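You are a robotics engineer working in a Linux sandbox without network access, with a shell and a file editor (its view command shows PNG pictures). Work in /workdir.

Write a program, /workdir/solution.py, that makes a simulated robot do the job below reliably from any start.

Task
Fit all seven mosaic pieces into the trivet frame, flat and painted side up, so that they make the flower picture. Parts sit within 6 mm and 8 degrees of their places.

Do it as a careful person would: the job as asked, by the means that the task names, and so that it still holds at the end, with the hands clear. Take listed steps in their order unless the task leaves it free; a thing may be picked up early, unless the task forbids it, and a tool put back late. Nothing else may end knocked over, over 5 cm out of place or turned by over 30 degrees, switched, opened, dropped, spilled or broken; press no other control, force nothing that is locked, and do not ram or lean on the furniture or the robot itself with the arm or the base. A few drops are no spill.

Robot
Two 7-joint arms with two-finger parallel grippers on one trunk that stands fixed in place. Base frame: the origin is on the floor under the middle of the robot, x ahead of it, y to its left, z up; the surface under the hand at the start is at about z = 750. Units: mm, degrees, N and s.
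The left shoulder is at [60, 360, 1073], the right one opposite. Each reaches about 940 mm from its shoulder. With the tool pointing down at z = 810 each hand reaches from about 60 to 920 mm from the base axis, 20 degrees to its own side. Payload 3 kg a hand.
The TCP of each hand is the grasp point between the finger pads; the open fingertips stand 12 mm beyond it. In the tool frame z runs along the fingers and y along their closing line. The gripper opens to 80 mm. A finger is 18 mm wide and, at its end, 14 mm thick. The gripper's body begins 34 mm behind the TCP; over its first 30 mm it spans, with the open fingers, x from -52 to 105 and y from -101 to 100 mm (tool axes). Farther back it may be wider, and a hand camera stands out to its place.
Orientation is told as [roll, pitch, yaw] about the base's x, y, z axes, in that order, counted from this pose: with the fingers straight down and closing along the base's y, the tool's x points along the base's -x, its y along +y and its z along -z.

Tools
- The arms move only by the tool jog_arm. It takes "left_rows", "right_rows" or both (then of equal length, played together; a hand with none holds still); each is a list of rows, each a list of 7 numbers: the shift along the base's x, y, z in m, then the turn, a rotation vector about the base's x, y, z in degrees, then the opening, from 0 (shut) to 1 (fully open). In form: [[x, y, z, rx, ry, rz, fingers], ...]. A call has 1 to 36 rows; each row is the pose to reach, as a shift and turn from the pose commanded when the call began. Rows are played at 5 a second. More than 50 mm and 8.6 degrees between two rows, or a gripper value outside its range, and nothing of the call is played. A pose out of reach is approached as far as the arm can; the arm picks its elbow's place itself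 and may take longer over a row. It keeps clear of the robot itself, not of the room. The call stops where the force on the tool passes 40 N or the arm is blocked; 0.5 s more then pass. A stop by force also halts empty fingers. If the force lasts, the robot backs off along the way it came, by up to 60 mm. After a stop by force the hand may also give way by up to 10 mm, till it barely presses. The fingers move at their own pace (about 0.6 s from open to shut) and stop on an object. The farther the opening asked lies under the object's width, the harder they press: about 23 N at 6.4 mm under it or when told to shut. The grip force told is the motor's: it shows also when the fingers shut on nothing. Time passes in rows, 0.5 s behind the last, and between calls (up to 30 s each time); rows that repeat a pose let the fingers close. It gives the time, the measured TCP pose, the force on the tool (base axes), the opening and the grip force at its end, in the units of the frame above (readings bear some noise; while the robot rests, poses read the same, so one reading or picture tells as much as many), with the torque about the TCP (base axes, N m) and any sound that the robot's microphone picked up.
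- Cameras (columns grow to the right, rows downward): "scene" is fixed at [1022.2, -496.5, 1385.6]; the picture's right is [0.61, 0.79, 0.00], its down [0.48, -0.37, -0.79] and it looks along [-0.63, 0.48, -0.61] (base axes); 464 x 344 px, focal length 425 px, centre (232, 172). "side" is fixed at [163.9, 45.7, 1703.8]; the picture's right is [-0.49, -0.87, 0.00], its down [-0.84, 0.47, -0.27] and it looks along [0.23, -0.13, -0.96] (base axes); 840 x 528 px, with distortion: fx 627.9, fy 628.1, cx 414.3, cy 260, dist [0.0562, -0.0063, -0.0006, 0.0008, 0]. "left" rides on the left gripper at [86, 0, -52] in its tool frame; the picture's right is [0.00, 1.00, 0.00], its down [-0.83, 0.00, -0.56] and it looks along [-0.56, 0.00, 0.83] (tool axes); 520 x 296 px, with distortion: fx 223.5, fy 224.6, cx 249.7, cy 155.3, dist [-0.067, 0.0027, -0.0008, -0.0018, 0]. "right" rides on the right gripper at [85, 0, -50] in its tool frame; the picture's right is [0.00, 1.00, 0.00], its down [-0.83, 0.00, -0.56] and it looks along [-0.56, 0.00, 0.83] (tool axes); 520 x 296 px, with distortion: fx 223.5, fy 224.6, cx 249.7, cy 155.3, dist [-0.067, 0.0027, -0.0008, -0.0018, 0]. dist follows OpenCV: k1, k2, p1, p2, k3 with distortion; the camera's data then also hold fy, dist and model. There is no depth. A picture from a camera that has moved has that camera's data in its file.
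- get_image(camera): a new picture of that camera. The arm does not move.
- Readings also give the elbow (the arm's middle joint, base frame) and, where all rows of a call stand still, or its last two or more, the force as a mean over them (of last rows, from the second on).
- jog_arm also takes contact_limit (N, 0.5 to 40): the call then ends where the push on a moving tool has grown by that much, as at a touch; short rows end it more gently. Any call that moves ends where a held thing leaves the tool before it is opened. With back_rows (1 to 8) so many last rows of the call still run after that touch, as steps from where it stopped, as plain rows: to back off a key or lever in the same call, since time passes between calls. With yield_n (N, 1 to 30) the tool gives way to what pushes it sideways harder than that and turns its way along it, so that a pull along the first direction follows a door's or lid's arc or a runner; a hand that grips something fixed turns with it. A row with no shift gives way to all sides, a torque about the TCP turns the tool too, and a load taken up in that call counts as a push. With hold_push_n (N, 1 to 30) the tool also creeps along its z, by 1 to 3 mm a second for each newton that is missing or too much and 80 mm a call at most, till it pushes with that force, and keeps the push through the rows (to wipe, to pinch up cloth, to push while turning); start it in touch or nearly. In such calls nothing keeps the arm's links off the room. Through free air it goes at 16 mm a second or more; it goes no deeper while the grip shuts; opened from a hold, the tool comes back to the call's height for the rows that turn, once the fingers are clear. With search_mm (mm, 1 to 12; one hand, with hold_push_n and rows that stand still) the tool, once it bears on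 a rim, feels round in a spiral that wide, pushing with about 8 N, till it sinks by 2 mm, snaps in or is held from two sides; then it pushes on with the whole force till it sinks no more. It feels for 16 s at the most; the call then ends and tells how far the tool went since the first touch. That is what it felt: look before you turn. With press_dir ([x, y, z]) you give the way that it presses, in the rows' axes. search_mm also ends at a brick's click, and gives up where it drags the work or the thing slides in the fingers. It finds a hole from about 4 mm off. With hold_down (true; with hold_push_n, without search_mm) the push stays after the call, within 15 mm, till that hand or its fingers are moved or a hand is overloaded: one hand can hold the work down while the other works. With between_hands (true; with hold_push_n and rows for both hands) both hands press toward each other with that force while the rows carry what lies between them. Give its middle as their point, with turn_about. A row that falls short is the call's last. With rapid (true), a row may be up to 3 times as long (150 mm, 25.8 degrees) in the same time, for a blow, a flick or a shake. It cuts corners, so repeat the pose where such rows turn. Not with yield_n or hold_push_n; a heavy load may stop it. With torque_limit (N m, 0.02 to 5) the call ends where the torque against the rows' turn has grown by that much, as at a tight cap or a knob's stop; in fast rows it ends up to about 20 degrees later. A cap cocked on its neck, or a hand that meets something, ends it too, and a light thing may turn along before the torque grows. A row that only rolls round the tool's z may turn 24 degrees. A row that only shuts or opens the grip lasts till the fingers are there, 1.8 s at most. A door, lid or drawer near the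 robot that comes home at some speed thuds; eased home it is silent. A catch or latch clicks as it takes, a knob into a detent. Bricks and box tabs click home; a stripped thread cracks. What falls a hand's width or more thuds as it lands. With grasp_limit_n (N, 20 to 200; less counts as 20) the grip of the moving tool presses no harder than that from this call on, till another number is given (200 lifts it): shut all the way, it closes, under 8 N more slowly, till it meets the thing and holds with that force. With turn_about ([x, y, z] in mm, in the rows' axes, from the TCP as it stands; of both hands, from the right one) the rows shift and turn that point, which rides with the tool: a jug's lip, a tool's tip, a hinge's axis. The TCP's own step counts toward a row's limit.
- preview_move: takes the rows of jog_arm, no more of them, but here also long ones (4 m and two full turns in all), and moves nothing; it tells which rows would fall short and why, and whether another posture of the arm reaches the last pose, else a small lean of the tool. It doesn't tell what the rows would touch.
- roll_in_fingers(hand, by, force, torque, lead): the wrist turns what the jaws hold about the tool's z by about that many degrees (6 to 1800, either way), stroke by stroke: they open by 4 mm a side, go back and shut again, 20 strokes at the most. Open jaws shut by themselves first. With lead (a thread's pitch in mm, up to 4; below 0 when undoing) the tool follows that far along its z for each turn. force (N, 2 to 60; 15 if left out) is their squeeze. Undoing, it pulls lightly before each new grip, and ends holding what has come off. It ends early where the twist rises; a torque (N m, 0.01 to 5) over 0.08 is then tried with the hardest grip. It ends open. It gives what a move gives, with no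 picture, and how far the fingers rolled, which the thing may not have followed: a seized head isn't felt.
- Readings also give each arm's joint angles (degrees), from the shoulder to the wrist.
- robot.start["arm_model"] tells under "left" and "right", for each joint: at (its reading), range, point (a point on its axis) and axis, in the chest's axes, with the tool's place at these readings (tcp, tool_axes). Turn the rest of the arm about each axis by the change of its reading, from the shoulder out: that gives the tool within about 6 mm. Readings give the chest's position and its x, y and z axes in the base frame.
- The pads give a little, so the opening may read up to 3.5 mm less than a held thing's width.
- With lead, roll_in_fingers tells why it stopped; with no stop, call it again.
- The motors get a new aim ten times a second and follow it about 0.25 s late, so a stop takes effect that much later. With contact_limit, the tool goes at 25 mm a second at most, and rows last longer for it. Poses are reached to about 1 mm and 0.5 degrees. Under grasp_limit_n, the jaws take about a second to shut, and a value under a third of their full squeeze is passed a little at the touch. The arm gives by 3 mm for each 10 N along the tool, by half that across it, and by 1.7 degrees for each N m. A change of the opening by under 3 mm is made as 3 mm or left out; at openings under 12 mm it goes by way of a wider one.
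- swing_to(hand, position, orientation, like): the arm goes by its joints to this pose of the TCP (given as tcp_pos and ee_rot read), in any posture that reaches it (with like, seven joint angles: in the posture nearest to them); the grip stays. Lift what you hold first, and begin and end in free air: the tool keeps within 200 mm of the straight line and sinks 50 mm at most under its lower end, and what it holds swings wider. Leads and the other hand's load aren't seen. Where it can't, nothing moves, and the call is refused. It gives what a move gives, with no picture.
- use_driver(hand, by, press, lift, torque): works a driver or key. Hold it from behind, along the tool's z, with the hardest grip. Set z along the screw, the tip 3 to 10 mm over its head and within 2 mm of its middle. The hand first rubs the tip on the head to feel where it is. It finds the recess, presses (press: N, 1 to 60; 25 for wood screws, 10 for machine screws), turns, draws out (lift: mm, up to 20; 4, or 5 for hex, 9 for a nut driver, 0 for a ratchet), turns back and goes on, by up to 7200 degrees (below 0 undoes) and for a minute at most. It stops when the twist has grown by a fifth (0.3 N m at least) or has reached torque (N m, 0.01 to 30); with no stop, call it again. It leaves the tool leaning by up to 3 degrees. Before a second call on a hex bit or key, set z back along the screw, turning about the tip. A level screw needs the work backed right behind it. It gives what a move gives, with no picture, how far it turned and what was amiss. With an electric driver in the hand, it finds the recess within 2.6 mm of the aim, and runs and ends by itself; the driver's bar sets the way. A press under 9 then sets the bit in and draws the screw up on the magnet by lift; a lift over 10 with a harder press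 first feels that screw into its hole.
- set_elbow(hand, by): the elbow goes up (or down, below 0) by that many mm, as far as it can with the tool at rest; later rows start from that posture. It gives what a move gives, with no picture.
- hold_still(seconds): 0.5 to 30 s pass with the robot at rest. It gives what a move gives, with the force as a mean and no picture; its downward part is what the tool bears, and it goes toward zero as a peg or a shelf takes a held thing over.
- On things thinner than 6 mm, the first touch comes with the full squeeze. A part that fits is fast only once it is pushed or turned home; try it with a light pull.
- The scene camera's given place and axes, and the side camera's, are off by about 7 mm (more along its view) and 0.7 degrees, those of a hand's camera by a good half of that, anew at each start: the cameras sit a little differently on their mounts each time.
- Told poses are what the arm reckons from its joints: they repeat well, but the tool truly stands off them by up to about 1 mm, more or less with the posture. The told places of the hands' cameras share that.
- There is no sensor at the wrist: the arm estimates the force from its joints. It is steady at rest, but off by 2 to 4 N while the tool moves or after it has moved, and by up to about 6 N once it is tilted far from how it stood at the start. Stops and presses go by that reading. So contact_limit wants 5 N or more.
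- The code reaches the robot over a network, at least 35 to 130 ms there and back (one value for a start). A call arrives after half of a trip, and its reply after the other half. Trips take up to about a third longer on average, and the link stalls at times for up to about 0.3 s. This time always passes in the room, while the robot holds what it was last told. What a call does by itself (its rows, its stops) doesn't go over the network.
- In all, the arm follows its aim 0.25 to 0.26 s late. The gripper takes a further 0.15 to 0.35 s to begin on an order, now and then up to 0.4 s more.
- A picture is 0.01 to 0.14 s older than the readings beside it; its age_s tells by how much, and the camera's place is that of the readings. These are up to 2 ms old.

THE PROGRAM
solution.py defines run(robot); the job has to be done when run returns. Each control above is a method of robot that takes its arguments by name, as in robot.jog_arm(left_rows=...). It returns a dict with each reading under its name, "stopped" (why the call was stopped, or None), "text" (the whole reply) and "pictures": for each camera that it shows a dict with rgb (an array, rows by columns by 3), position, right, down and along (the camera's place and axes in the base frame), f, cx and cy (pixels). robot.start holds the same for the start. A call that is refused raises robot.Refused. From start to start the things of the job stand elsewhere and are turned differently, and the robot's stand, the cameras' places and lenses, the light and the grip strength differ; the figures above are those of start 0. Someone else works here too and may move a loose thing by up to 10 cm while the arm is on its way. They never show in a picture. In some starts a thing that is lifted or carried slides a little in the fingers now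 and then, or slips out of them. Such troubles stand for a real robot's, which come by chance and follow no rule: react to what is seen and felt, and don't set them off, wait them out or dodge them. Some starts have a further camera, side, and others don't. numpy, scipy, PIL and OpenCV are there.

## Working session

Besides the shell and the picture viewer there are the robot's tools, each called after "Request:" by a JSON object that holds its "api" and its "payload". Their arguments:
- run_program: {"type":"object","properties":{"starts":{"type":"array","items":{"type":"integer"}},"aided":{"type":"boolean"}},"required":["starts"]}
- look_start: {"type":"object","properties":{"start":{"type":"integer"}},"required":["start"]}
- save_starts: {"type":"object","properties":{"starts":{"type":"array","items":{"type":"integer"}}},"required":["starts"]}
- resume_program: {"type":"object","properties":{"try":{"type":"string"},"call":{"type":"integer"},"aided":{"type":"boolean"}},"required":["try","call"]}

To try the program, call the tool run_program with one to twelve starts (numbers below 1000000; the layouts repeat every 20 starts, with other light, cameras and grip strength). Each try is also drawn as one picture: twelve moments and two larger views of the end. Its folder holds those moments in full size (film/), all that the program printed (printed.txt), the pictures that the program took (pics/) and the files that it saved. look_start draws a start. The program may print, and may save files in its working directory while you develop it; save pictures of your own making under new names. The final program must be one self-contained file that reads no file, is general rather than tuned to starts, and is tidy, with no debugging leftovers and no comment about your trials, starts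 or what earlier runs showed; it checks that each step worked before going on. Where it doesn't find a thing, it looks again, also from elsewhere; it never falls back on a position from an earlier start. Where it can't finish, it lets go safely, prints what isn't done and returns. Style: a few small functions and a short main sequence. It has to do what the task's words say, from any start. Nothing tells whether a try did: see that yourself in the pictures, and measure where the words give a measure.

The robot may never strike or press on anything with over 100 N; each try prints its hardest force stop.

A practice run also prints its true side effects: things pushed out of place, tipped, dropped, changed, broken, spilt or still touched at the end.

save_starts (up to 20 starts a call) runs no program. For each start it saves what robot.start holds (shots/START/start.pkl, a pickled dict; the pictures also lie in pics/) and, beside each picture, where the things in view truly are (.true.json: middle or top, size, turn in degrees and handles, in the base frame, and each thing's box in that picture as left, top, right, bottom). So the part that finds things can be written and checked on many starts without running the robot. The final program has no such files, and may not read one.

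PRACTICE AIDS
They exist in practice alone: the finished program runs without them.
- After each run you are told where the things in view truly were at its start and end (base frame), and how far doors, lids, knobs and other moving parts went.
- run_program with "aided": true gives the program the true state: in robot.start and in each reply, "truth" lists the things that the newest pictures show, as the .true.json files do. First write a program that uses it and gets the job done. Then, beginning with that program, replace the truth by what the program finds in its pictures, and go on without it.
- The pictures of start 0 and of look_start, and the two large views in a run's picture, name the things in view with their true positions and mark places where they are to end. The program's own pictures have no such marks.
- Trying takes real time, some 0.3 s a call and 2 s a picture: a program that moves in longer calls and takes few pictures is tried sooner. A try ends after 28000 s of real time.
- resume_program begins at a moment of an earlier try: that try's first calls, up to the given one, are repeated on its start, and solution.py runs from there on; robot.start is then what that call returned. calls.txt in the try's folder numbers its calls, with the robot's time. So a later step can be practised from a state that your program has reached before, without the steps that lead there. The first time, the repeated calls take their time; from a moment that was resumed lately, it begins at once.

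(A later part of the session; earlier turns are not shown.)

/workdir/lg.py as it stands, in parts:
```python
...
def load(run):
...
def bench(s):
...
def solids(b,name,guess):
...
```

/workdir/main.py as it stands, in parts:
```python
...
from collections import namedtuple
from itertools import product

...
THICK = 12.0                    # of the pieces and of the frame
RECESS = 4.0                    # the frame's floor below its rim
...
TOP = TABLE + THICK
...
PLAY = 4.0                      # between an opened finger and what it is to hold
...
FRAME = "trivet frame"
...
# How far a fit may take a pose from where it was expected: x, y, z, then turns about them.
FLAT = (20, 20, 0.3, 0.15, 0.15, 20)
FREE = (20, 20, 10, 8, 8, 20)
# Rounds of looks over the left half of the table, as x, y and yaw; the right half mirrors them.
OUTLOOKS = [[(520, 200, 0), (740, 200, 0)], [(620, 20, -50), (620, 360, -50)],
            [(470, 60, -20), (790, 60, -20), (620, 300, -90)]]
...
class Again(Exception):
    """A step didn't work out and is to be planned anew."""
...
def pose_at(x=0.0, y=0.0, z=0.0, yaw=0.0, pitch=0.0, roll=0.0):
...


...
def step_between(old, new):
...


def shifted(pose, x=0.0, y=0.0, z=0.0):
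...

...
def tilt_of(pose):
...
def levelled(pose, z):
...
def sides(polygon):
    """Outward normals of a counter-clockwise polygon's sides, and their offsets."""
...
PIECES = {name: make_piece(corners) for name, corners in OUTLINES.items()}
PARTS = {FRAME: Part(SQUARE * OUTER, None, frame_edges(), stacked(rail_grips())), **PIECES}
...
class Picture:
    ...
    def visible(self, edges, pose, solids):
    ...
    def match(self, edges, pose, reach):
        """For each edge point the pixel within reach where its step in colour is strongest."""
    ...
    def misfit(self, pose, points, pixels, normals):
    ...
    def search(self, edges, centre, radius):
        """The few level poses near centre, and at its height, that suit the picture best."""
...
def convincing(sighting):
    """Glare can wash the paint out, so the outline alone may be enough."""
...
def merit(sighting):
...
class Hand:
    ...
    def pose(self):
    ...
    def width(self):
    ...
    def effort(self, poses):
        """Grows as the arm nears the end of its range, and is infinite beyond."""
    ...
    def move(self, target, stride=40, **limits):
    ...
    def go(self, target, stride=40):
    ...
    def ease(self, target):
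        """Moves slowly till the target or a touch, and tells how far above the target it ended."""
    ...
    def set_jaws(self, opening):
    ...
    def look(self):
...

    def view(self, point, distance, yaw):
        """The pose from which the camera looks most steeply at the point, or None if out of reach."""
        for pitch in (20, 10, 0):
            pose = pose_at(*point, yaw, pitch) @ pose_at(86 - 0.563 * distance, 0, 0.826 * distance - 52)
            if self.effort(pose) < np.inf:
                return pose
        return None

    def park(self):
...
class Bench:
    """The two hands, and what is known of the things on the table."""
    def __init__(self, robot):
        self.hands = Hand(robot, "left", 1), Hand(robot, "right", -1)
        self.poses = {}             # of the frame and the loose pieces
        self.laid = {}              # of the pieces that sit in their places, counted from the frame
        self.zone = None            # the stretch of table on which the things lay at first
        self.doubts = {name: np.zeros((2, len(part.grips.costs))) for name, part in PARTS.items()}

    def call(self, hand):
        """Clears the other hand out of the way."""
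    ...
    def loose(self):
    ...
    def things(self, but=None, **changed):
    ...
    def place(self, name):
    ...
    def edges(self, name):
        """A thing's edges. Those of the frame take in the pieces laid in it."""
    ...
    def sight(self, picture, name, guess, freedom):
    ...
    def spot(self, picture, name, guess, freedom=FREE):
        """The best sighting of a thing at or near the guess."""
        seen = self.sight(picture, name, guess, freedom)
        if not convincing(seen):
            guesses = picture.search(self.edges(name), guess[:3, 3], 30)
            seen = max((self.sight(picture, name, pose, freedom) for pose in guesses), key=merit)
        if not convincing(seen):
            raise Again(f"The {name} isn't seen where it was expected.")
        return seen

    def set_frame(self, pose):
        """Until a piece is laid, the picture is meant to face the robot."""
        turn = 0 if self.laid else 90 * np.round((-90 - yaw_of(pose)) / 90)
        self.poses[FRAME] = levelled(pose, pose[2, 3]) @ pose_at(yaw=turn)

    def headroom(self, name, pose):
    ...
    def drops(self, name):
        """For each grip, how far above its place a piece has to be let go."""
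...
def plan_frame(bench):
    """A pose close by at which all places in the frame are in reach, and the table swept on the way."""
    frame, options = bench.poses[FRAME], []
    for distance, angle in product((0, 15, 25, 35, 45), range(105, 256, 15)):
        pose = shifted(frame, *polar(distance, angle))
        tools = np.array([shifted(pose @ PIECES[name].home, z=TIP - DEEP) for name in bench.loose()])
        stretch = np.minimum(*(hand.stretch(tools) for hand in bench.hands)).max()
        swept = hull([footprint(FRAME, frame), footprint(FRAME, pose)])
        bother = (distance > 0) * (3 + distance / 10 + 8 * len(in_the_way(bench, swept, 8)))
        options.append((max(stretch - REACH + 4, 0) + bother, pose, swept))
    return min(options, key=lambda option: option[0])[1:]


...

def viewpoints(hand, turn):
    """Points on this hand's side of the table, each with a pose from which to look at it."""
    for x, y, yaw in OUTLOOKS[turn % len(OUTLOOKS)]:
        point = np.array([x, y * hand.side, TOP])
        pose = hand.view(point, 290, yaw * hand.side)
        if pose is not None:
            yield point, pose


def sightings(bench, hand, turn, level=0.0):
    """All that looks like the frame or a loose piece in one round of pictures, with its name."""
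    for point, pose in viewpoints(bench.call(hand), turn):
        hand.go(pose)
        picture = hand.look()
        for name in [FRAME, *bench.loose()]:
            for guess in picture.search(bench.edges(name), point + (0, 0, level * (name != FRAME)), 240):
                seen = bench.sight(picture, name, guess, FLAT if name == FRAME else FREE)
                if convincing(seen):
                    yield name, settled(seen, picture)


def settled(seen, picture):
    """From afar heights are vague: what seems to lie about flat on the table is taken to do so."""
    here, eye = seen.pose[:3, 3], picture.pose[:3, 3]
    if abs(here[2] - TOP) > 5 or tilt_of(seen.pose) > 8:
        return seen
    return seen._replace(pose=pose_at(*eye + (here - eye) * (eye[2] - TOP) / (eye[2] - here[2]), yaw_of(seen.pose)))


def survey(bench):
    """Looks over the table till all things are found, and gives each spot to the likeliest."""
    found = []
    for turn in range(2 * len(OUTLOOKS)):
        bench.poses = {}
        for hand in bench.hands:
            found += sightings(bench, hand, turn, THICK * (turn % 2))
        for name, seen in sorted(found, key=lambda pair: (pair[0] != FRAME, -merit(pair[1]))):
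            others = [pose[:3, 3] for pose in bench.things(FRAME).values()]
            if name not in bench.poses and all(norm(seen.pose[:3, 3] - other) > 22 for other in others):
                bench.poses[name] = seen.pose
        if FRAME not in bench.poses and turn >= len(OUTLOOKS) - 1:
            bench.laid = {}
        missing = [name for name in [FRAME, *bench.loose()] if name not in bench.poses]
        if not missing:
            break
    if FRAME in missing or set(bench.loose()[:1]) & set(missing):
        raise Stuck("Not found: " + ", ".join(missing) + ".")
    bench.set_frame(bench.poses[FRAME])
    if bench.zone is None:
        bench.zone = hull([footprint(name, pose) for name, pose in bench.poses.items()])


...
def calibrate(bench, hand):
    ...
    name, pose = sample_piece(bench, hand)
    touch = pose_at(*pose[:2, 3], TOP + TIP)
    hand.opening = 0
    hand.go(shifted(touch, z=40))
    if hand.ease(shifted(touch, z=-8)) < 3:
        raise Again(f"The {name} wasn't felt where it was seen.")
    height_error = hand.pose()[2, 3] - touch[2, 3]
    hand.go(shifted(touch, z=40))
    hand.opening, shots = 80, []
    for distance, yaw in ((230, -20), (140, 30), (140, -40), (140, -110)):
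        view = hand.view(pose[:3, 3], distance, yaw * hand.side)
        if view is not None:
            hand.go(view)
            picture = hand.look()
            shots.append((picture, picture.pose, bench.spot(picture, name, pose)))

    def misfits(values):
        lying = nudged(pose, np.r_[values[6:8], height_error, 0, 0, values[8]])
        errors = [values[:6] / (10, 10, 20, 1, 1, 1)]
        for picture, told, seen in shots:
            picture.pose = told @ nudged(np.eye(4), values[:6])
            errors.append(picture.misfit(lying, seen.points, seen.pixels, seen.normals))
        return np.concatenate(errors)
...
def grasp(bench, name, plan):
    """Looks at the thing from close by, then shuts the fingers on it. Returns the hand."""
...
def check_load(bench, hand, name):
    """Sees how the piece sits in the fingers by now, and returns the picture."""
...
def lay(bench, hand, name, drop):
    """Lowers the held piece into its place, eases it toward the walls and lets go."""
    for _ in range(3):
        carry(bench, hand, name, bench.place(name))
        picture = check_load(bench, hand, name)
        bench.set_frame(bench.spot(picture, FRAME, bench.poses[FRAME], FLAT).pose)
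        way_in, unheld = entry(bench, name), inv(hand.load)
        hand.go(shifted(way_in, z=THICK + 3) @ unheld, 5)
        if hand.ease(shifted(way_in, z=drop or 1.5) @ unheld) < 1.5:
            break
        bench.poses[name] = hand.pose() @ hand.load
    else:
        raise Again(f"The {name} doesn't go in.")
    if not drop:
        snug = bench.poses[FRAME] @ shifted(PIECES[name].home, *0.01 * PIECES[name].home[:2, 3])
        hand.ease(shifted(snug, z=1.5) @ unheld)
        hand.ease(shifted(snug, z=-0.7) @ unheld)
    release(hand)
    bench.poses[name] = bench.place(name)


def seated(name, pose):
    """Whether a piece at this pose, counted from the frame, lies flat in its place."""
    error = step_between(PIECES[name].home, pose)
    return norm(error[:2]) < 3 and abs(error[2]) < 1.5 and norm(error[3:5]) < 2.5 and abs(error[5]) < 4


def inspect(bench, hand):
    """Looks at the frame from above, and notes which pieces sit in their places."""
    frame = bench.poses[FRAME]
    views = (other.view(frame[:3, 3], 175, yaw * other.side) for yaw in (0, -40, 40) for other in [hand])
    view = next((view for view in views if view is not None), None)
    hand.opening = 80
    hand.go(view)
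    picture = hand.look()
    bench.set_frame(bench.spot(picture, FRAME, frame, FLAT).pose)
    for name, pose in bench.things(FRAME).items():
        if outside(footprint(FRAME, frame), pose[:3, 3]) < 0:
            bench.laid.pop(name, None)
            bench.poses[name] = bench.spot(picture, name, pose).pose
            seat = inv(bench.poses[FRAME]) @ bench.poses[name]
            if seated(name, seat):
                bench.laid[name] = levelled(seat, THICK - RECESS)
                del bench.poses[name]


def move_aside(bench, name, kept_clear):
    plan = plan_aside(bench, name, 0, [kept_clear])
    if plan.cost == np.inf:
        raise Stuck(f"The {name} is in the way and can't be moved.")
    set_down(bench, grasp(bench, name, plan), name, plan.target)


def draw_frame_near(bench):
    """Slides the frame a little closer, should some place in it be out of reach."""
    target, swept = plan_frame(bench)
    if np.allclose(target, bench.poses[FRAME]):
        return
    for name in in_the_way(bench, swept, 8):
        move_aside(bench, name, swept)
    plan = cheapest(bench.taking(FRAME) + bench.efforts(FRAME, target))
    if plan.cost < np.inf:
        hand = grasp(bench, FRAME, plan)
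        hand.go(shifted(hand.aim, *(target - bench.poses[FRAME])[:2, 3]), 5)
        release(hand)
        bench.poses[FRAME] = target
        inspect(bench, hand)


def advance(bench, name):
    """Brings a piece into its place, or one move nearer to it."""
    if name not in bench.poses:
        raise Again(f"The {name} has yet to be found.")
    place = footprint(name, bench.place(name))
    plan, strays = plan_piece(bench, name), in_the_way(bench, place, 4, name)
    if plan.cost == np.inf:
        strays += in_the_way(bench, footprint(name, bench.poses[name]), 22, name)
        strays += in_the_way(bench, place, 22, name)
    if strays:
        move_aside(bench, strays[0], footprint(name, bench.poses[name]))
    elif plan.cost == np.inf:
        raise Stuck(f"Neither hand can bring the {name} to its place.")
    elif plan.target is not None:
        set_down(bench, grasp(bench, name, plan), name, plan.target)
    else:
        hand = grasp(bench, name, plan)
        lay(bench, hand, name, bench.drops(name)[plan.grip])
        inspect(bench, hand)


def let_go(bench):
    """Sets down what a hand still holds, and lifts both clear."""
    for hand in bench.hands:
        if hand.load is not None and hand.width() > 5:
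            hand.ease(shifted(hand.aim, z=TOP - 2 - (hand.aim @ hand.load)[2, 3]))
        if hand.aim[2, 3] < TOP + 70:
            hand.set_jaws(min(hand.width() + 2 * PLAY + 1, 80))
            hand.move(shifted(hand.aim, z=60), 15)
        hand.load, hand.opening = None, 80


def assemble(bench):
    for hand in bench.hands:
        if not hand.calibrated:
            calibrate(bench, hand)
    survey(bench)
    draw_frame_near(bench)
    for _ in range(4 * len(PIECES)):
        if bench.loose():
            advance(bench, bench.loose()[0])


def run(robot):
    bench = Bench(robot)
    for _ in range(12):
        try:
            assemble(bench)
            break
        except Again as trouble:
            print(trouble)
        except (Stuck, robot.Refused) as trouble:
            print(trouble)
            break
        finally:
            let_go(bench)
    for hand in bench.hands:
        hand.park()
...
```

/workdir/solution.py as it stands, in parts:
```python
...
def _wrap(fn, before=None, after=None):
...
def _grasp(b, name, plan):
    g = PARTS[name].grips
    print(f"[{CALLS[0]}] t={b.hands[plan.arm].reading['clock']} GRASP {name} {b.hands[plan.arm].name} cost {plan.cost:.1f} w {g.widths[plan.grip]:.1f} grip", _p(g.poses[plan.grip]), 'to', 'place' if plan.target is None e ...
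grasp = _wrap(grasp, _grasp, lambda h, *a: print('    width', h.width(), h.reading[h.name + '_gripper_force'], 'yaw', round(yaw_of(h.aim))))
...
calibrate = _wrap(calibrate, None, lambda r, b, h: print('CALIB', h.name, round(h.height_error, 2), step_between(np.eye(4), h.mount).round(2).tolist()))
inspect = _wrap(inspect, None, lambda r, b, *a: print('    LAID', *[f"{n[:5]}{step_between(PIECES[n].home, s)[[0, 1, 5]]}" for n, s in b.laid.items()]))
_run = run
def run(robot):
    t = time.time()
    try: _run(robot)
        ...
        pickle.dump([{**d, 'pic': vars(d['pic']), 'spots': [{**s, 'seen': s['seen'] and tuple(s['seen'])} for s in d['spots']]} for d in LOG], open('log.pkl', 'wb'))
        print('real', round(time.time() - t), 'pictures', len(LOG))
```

View /workdir/v/a.png

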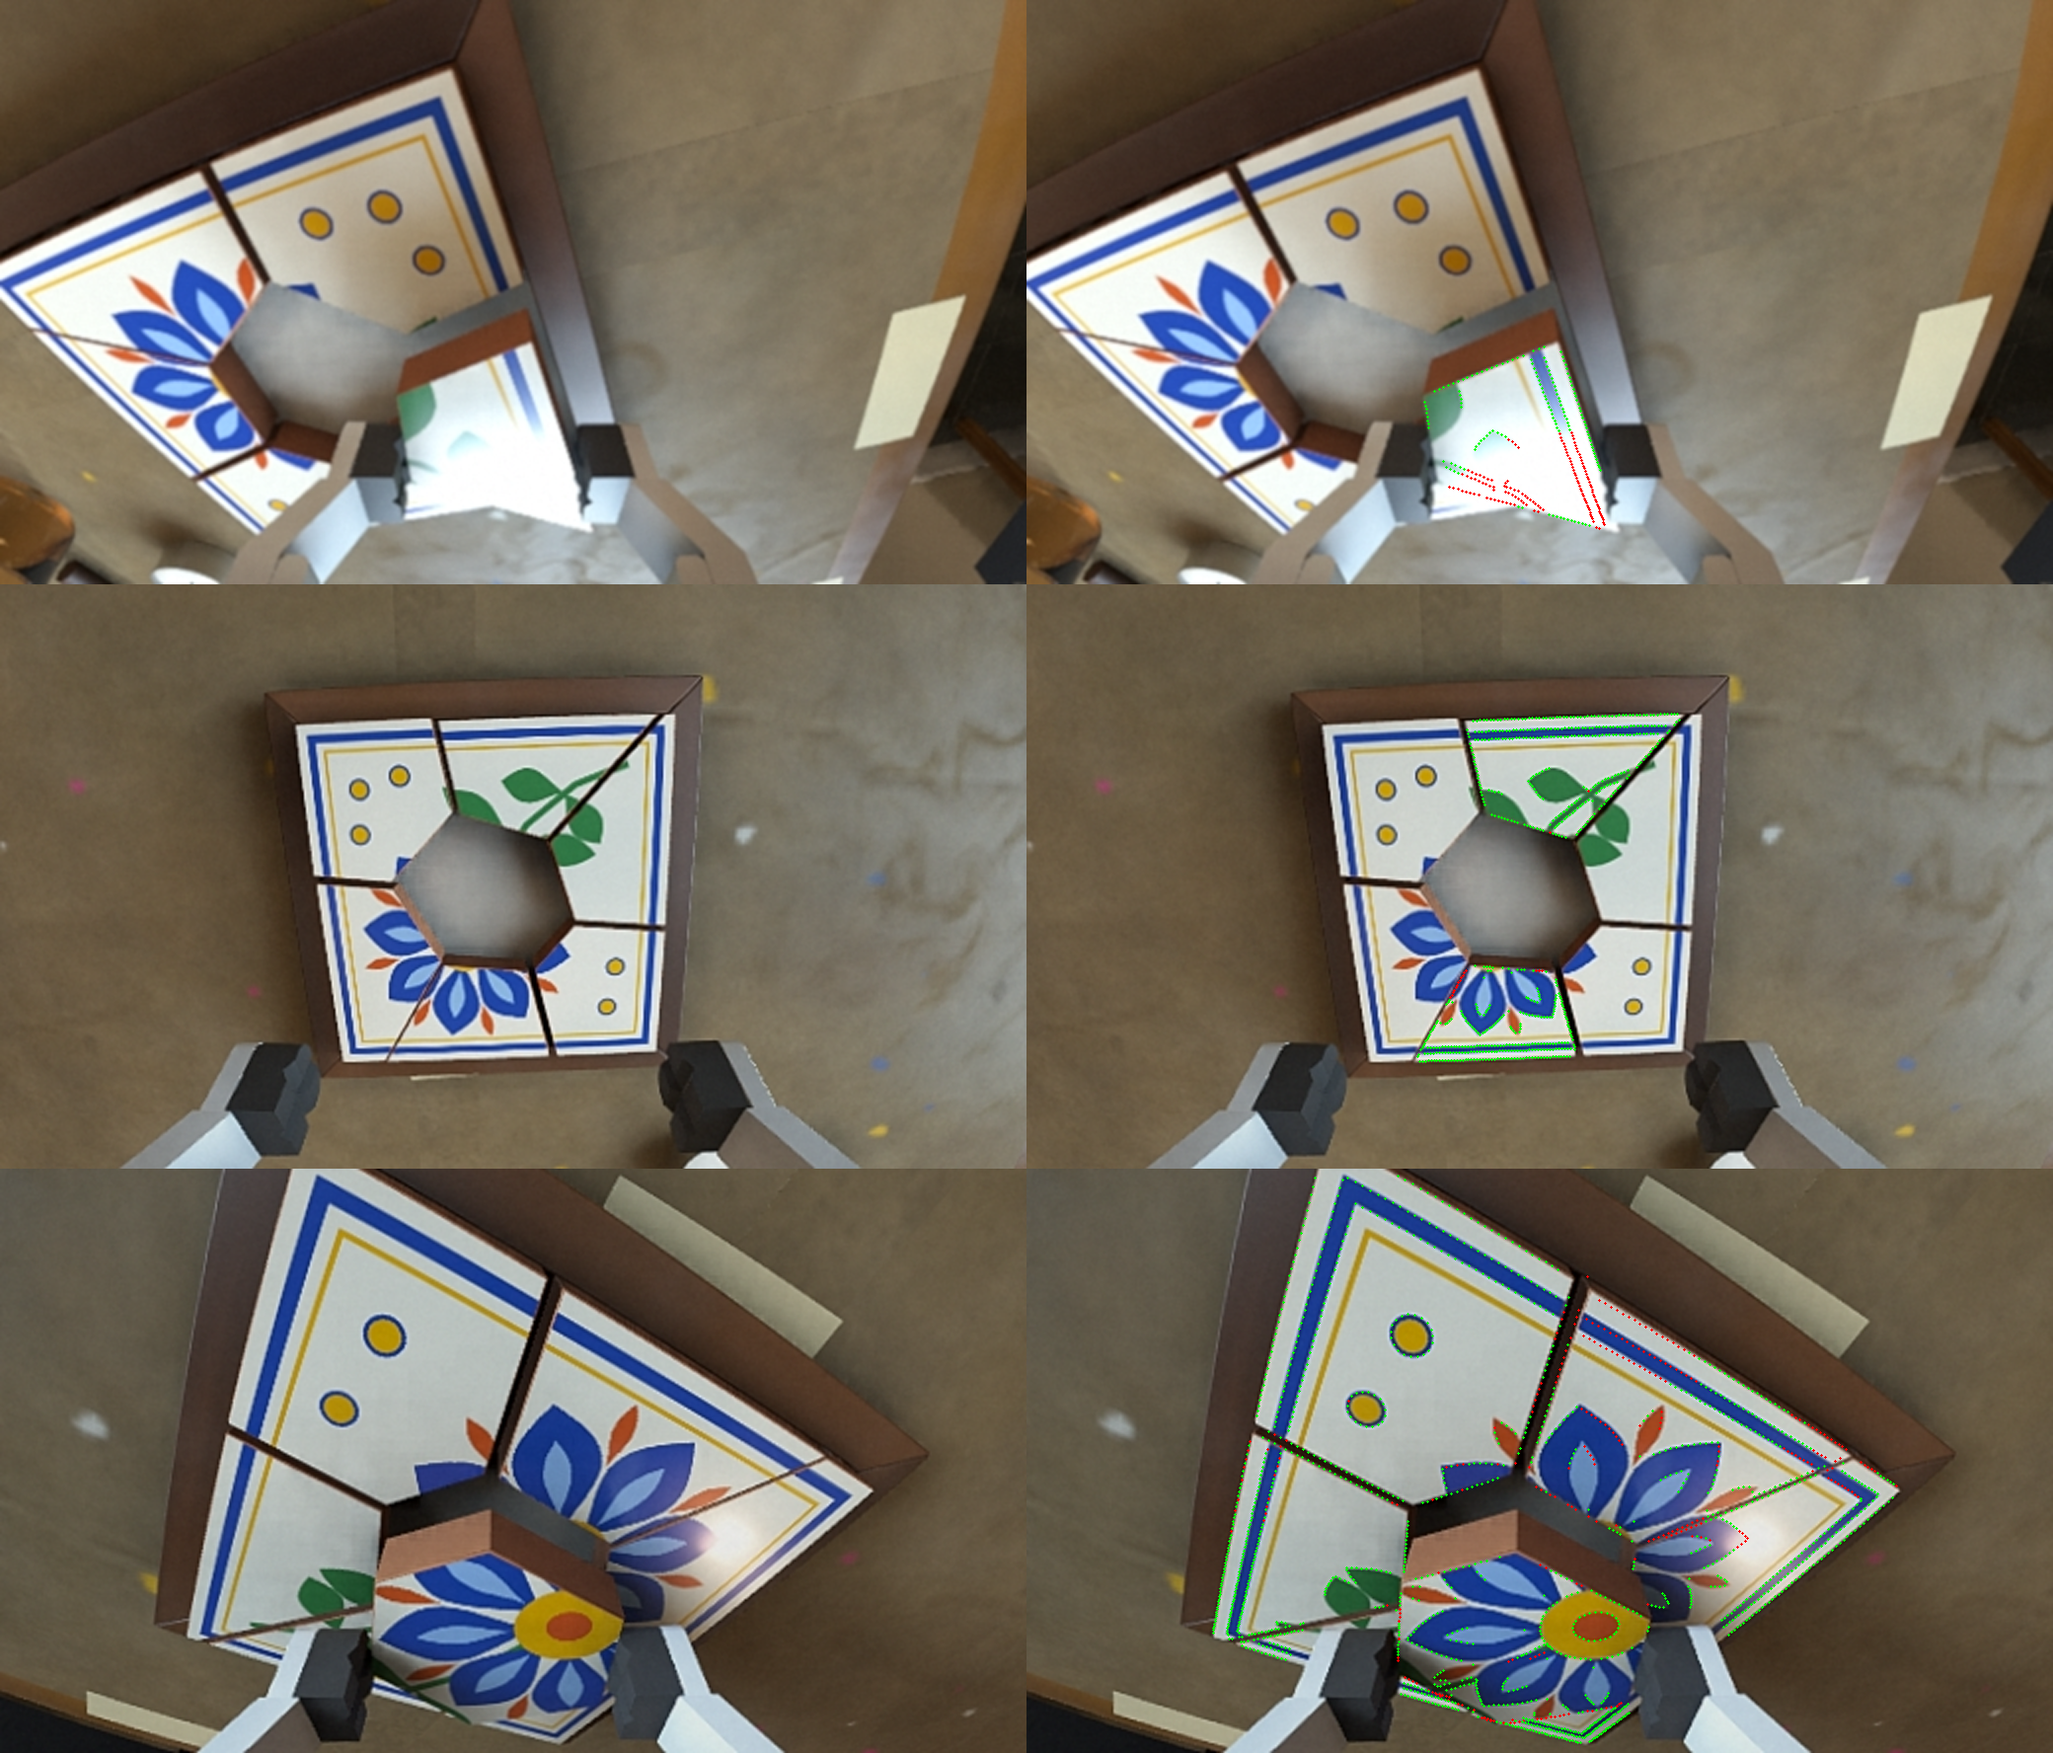

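```bash
cd /workdir && cat > t_res.py <<'E'
from lg import *
from collections import defaultdict
R=defaultdict(list)
for run in sys.argv[1:]:
  L=load(run)
  for k,d in enumerate(L):
    for s in d['spots']:
        n=s['name'];p=d['pic']
        if n==M.FRAME or not s['seen'] or s['seen'].score<.9 or k<12: continue
        if np.linalg.norm(p.pose[:3,3]-s['seen'].pose[:3,3])>150 or s['seen'].pose[2,3]>765: continue
        b=bench(s);pose=s['seen'].pose;sh=p.visible(M.PARTS[n].edges,pose,solids(b,n,pose))
        px,nm,found,span=p.match(sh,pose,3);e=-p.misfit(pose,sh.points,px,nm)/(span/3)
        N,O=M.sides(M.PIECES[n].outline)
        for i in range(len(N)):
            m=sh.outline&(sh.normals[:,:2]@N[i]>.999)&found
            if m.sum()>8:
                t=sh.points[m,:2]@[-N[i][1],N[i][0]];ee=e[m];h=len(t)//2;o=np.argsort(t)
                R[n,i].append((np.median(ee[o[:h]]),np.median(ee[o[h:]]),m.sum()/(sh.outline&(sh.normals[:,:2]@N[i]>.999)).sum()))
for k in sorted(R): print(k,len(R[k]),np.mean(R[k],0),np.std(R[k],0)[:2])
E
python t_res.py 009_start0; cat runs/009_start0/calls.txt | awk '{print $4}' | sort | uniq -c
```

```text
('flower centre', 0) 1 [-0.1   0.01  1.  ] [0. 0.]
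('flower centre', 1) 1 [0.01 0.09 1.  ] [0. 0.]
('flower centre', 2) 1 [0.04 0.06 1.  ] [0. 0.]
('flower centre', 3) 1 [-0.01 -0.14  1.  ] [0. 0.]
('flower centre', 4) 1 [0.05 0.18 1.  ] [0. 0.]
('flower centre', 5) 1 [ 0.02 -0.12  1.  ] [0. 0.]
('leaves', 1) 1 [ 0.01 -0.03  1.  ] [0. 0.]
('leaves', 2) 1 [0.04 0.01 1.  ] [0. 0.]
('leaves', 3) 1 [0.01 0.   1.  ] [0. 0.]
('leaves', 4) 1 [-0.09 -0.04  1.  ] [0. 0.]
('side petals', 0) 1 [0.01 0.38 1.  ] [0. 0.]
('side petals', 1) 1 [-0.05 -0.    1.  ] [0. 0.]
('side petals', 2) 1 [-0.02 -0.01  1.  ] [0. 0.]
('side petals', 3) 1 [0.04 0.04 1.  ] [0. 0.]
('side petals', 4) 1 [-0.02  0.02  1.  ] [0. 0.]
('stem', 0) 1 [0.04 0.08 1.  ] [0. 0.]
('stem', 1) 1 [-0.1   0.11  0.95] [0. 0.]
('stem', 2) 1 [-0.    0.01  0.95] [0. 0.]
('stem', 3) 1 [0.39 0.4  1.  ] [0. 0.]
('three dots', 0) 1 [0.06 0.05 1.  ] [0. 0.]
('three dots', 1) 1 [0.04 0.06 1.  ] [0. 0.]
('three dots', 2) 1 [-0.01 -0.04  1.  ] [0. 0.]
('three dots', 3) 1 [0.06 0.02 1.  ] [0. 0.]
('three dots', 4) 1 [-0.04 -0.07  1.  ] [0. 0.]
('top petals', 0) 2 [ 0.19 -0.08  1.  ] [0.09 0.1 ]
('top petals', 1) 2 [-1.66 -0.01  1.  ] [0.01 0.02]
('top petals', 2) 2 [-0.    0.01  1.  ] [0.   0.01]
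('top petals', 3) 2 [0.   0.03 1.  ] [0.01 0.02]
('two dots', 0) 1 [0.01 0.   1.  ] [0. 0.]
('two dots', 1) 1 [-0.03  0.02  1.  ] [0. 0.]
('two dots', 2) 1 [0.07 0.02 1.  ] [0. 0.]
('two dots', 3) 1 [0.05 0.05 1.  ] [0. 0.]
('two dots', 4) 1 [-0.   -0.04  1.  ] [0. 0.]
     63 get_image
    202 jog_arm
```

```bash
cd /workdir && python - <<'E'
s=open('main.py').read()
def rep(a,b):
    global s
    assert s.count(a)==1,(s.count(a),a)
    s=s.replace(a,b)
def between(a,b,new):
    global s
    i=s.index(a);j=s.index(b,i) if b else len(s);s=s[:i]+new+s[j:]
rep('''FLAT = (20, 20, 0.3, 0.15, 0.15, 20)
''','''SLIDING = (3, 3, 0.02, 0.02, 0.02, 5)
FLAT = (20, 20, 0.3, 0.15, 0.15, 20)
''')
rep('''        if not convincing(seen):
            guesses = picture.search(self.edges(name), guess[:3, 3], 30)
            seen = max((self.sight(picture, name, pose, freedom) for pose in guesses), key=merit)
        if not convincing(seen):
''','''        if merit(seen) < 1.7:
            guesses = picture.search(self.edges(name), guess[:3, 3], 30)
            seen = max([seen, *(self.sight(picture, name, pose, freedom) for pose in guesses)], key=merit)
        if merit(seen) < 1.15:
''')
rep('''        self.poses[FRAME] = levelled(pose, pose[2, 3]) @ pose_at(yaw=turn)
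''','''        self.poses[FRAME] = pose @ pose_at(yaw=turn)

    def review(self, picture):
        """Brings the poses of the frame and of the laid pieces in view up to date."""
        self.set_frame(self.spot(picture, FRAME, levelled(self.poses[FRAME], TOP), FLAT).pose)
        for name in self.laid:
            seen = self.sight(picture, name, self.things()[name], SLIDING)
            if convincing(seen) and len(seen.points) > 150:
                self.laid[name] = levelled(inv(self.poses[FRAME]) @ seen.pose, THICK - RECESS)

    def check_seat(self, picture, name, freedom=FREE):
        """Counts a piece as laid if it lies flat in its place, leaving room for those to come."""
        pose = self.things()[name]
        self.laid.pop(name, None)
        self.poses[name] = self.spot(picture, name, pose, freedom).pose
        seat = inv(self.poses[FRAME]) @ self.poses[name]
        error = np.abs(step_between(PIECES[name].home, seat))
        slack = 1 if len(self.loose()) > 1 else 2
        if norm(error[:2]) < 2 * slack and error[5] < 3 * slack and error[2] < 1.6 and tilt_of(seat) < 2.5:
            self.laid[name] = levelled(seat, THICK - RECESS)
            del self.poses[name]
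''')
rep('''        self.doubts = {name''','''        self.leeway = 45.0          # how far the frame may still be slid
        self.attempt = None         # the thing being moved, with its plan
        self.doubts = {name''')
rep('''    def view(self, point, distance, yaw):
        """The pose from which the camera looks most steeply at the point, or None if out of reach."""
        for pitch in (20, 10, 0):
            pose = pose_at(*point, yaw, pitch) @ pose_at(86 - 0.563 * distance, 0, 0.826 * distance - 52)
            if self.effort(pose) < np.inf:
                return pose
        return None
''','''    def look_at(self, point, distance, yaw, pitches=(20, 10, 0)):
        """A picture of the point from that distance and side; None if the arm doesn't reach there."""
        back = pose_at(86 - 0.563 * distance, 0, 0.826 * distance - 52)
        for pitch in pitches:
            pose = pose_at(*point, yaw * self.side, pitch) @ back
            if self.effort(pose) < np.inf:
                self.opening = 80
                self.go(pose)
                return self.look()
        return None
''')
between('def viewpoints(hand','def settled(','''def sightings(bench, hand, turn, level=0.0):
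    """All that looks like the frame or a loose piece in one round of pictures, with its name."""
    for x, y, yaw in OUTLOOKS[turn % len(OUTLOOKS)]:
        point = np.array([x, y * hand.side, TOP])
        picture = bench.call(hand).look_at(point, 290, yaw)
        for name in [FRAME, *bench.loose()] if picture else []:
            for guess in picture.search(bench.edges(name), point + (0, 0, level * (name != FRAME)), 240):
                seen = bench.sight(picture, name, guess, FLAT if name == FRAME else FREE)
                if convincing(seen):
                    yield name, settled(seen, picture)


''')
rep('''    found = []
    for turn in range(2''','''    found, before = [], bench.poses.get(FRAME)
    for turn in range(2''')
rep('''    if bench.zone is None:
''','''    if before is not None and norm((bench.poses[FRAME] - before)[:2, 3]) > 20:
        bench.leeway = 45.0
    if bench.zone is None:
''')
rep('''    hand.opening, shots = 80, []
''','''    shots = []
''')
rep('''        view = hand.view(pose[:3, 3], distance, yaw * hand.side)
        if view is not None:
            hand.go(view)
            picture = hand.look()
''','''        if picture := hand.look_at(pose[:3, 3], distance, yaw):
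''')
rep("product((0, 15, 25, 35, 45), range(105, 256, 15))","product(np.linspace(0, bench.leeway, 5), range(105, 256, 15))")
rep('''        picture = check_load(bench, hand, name)
        bench.set_frame(bench.spot(picture, FRAME, bench.poses[FRAME], FLAT).pose)
''','''        bench.review(check_load(bench, hand, name))
''')
between('''    bench.poses[name] = bench.place(name)


def seated''','def move_aside','''    bench.poses[name] = bench.place(name)
    picture = hand.look()
    bench.review(picture)
    bench.check_seat(picture, name)


def pictures_of(bench, point, distance, pitches):
    """Pictures of a point from side after side, for as long as they are wanted."""
    hands = sorted(bench.hands, key=lambda hand: norm(hand.shoulder - point))
    for hand, yaw in product(hands, (0, -60, 50)):
        if picture := bench.call(hand).look_at(point, distance, yaw, pitches):
            yield picture


def lies_right(bench, name):
    """Whether a piece that lies about in its place proves to be seated, seen aslant."""
    if norm((bench.poses[name] - bench.place(name))[:2, 3]) < 8:
        for picture in islice(pictures_of(bench, bench.poses[name][:3, 3], 140, (0,)), 2):
            bench.review(picture)
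            bench.check_seat(picture, name)
            if name in bench.laid:
                return True
    return False


def check_mosaic(bench):
    """A last look at the whole picture."""
    for picture in islice(pictures_of(bench, bench.poses[FRAME][:3, 3], 175, (20, 10, 0)), 1):
        bench.review(picture)
        for name in PIECES:
            bench.check_seat(picture, name, FLAT)


''')
rep("from itertools import product","from itertools import islice, product")
rep('''        bench.poses[FRAME] = target
        inspect(bench, hand)
''','''        bench.leeway = max(bench.leeway - norm((target - bench.poses[FRAME])[:2, 3]), 0)
        bench.poses[FRAME] = target
        bench.review(next(pictures_of(bench, target[:3, 3], 175, (20, 10, 0))))
''')
rep('''        raise Again(f"The {name} has yet to be found.")
''','''        raise Again(f"The {name} has yet to be found.")
    if lies_right(bench, name):
        return
''')
rep('''        hand = grasp(bench, name, plan)
        lay(bench, hand, name, bench.drops(name)[plan.grip])
        inspect(bench, hand)
''','''        lay(bench, grasp(bench, name, plan), name, bench.drops(name)[plan.grip])
''')
between('def let_go(','def assemble(','''def let_go(bench):
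    """Sets down what a hand still holds, and lifts both clear."""
    for hand in bench.hands:
        if hand.aim[2, 3] < TOP + 70:
            hand.set_jaws(hand.opening)
            if hand.load is not None and hand.width() > 5:
                hand.ease(shifted(hand.aim, z=TOP - 2 - (hand.aim @ hand.load)[2, 3]))
            hand.set_jaws(min(hand.width() + 2 * PLAY + 1, 80))
            hand.move(shifted(hand.aim, z=60), 15)
        hand.load = None


def doubt(bench):
    """Makes grips like the one that has just failed a little dearer."""
    if bench.attempt:
        (name, plan), bench.attempt = bench.attempt, None
        turns = PARTS[name].grips.poses[:, :3, :3]
        bench.doubts[name][plan.arm] += 5 * np.isclose(turns, turns[plan.grip]).all((1, 2))


''')
rep('''    for _ in range(4 * len(PIECES)):
        if bench.loose():
            advance(bench, bench.loose()[0])
''','''    for _ in range(4 * len(PIECES)):
        if bench.loose():
            advance(bench, bench.loose()[0])
    if not bench.loose():
        check_mosaic(bench)
    if bench.loose():
        raise Again("Some pieces don't sit right yet.")
''')
rep('''            print(trouble)
        except (Stuck''','''            print(trouble)
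            doubt(bench)
        except (Stuck''')
open('main.py','w').write(s)
d=open('debug.txt').read()
d=d.replace("inspect = _wrap(inspect, None,","Bench.check_seat = _wrap(Bench.check_seat, None,").replace("print('real', round(time.time() - t),","print('real', round(time.time() - t), 'cpu', round(time.process_time()),").replace("t={b.hands[plan.arm].reading['clock']}","t={max(h.reading['clock'] for h in b.hands)}")
open('debug.txt','w').write(d)
E
cat main.py debug.txt > solution.py; python -c "import solution"
```

```text
(no output)
```

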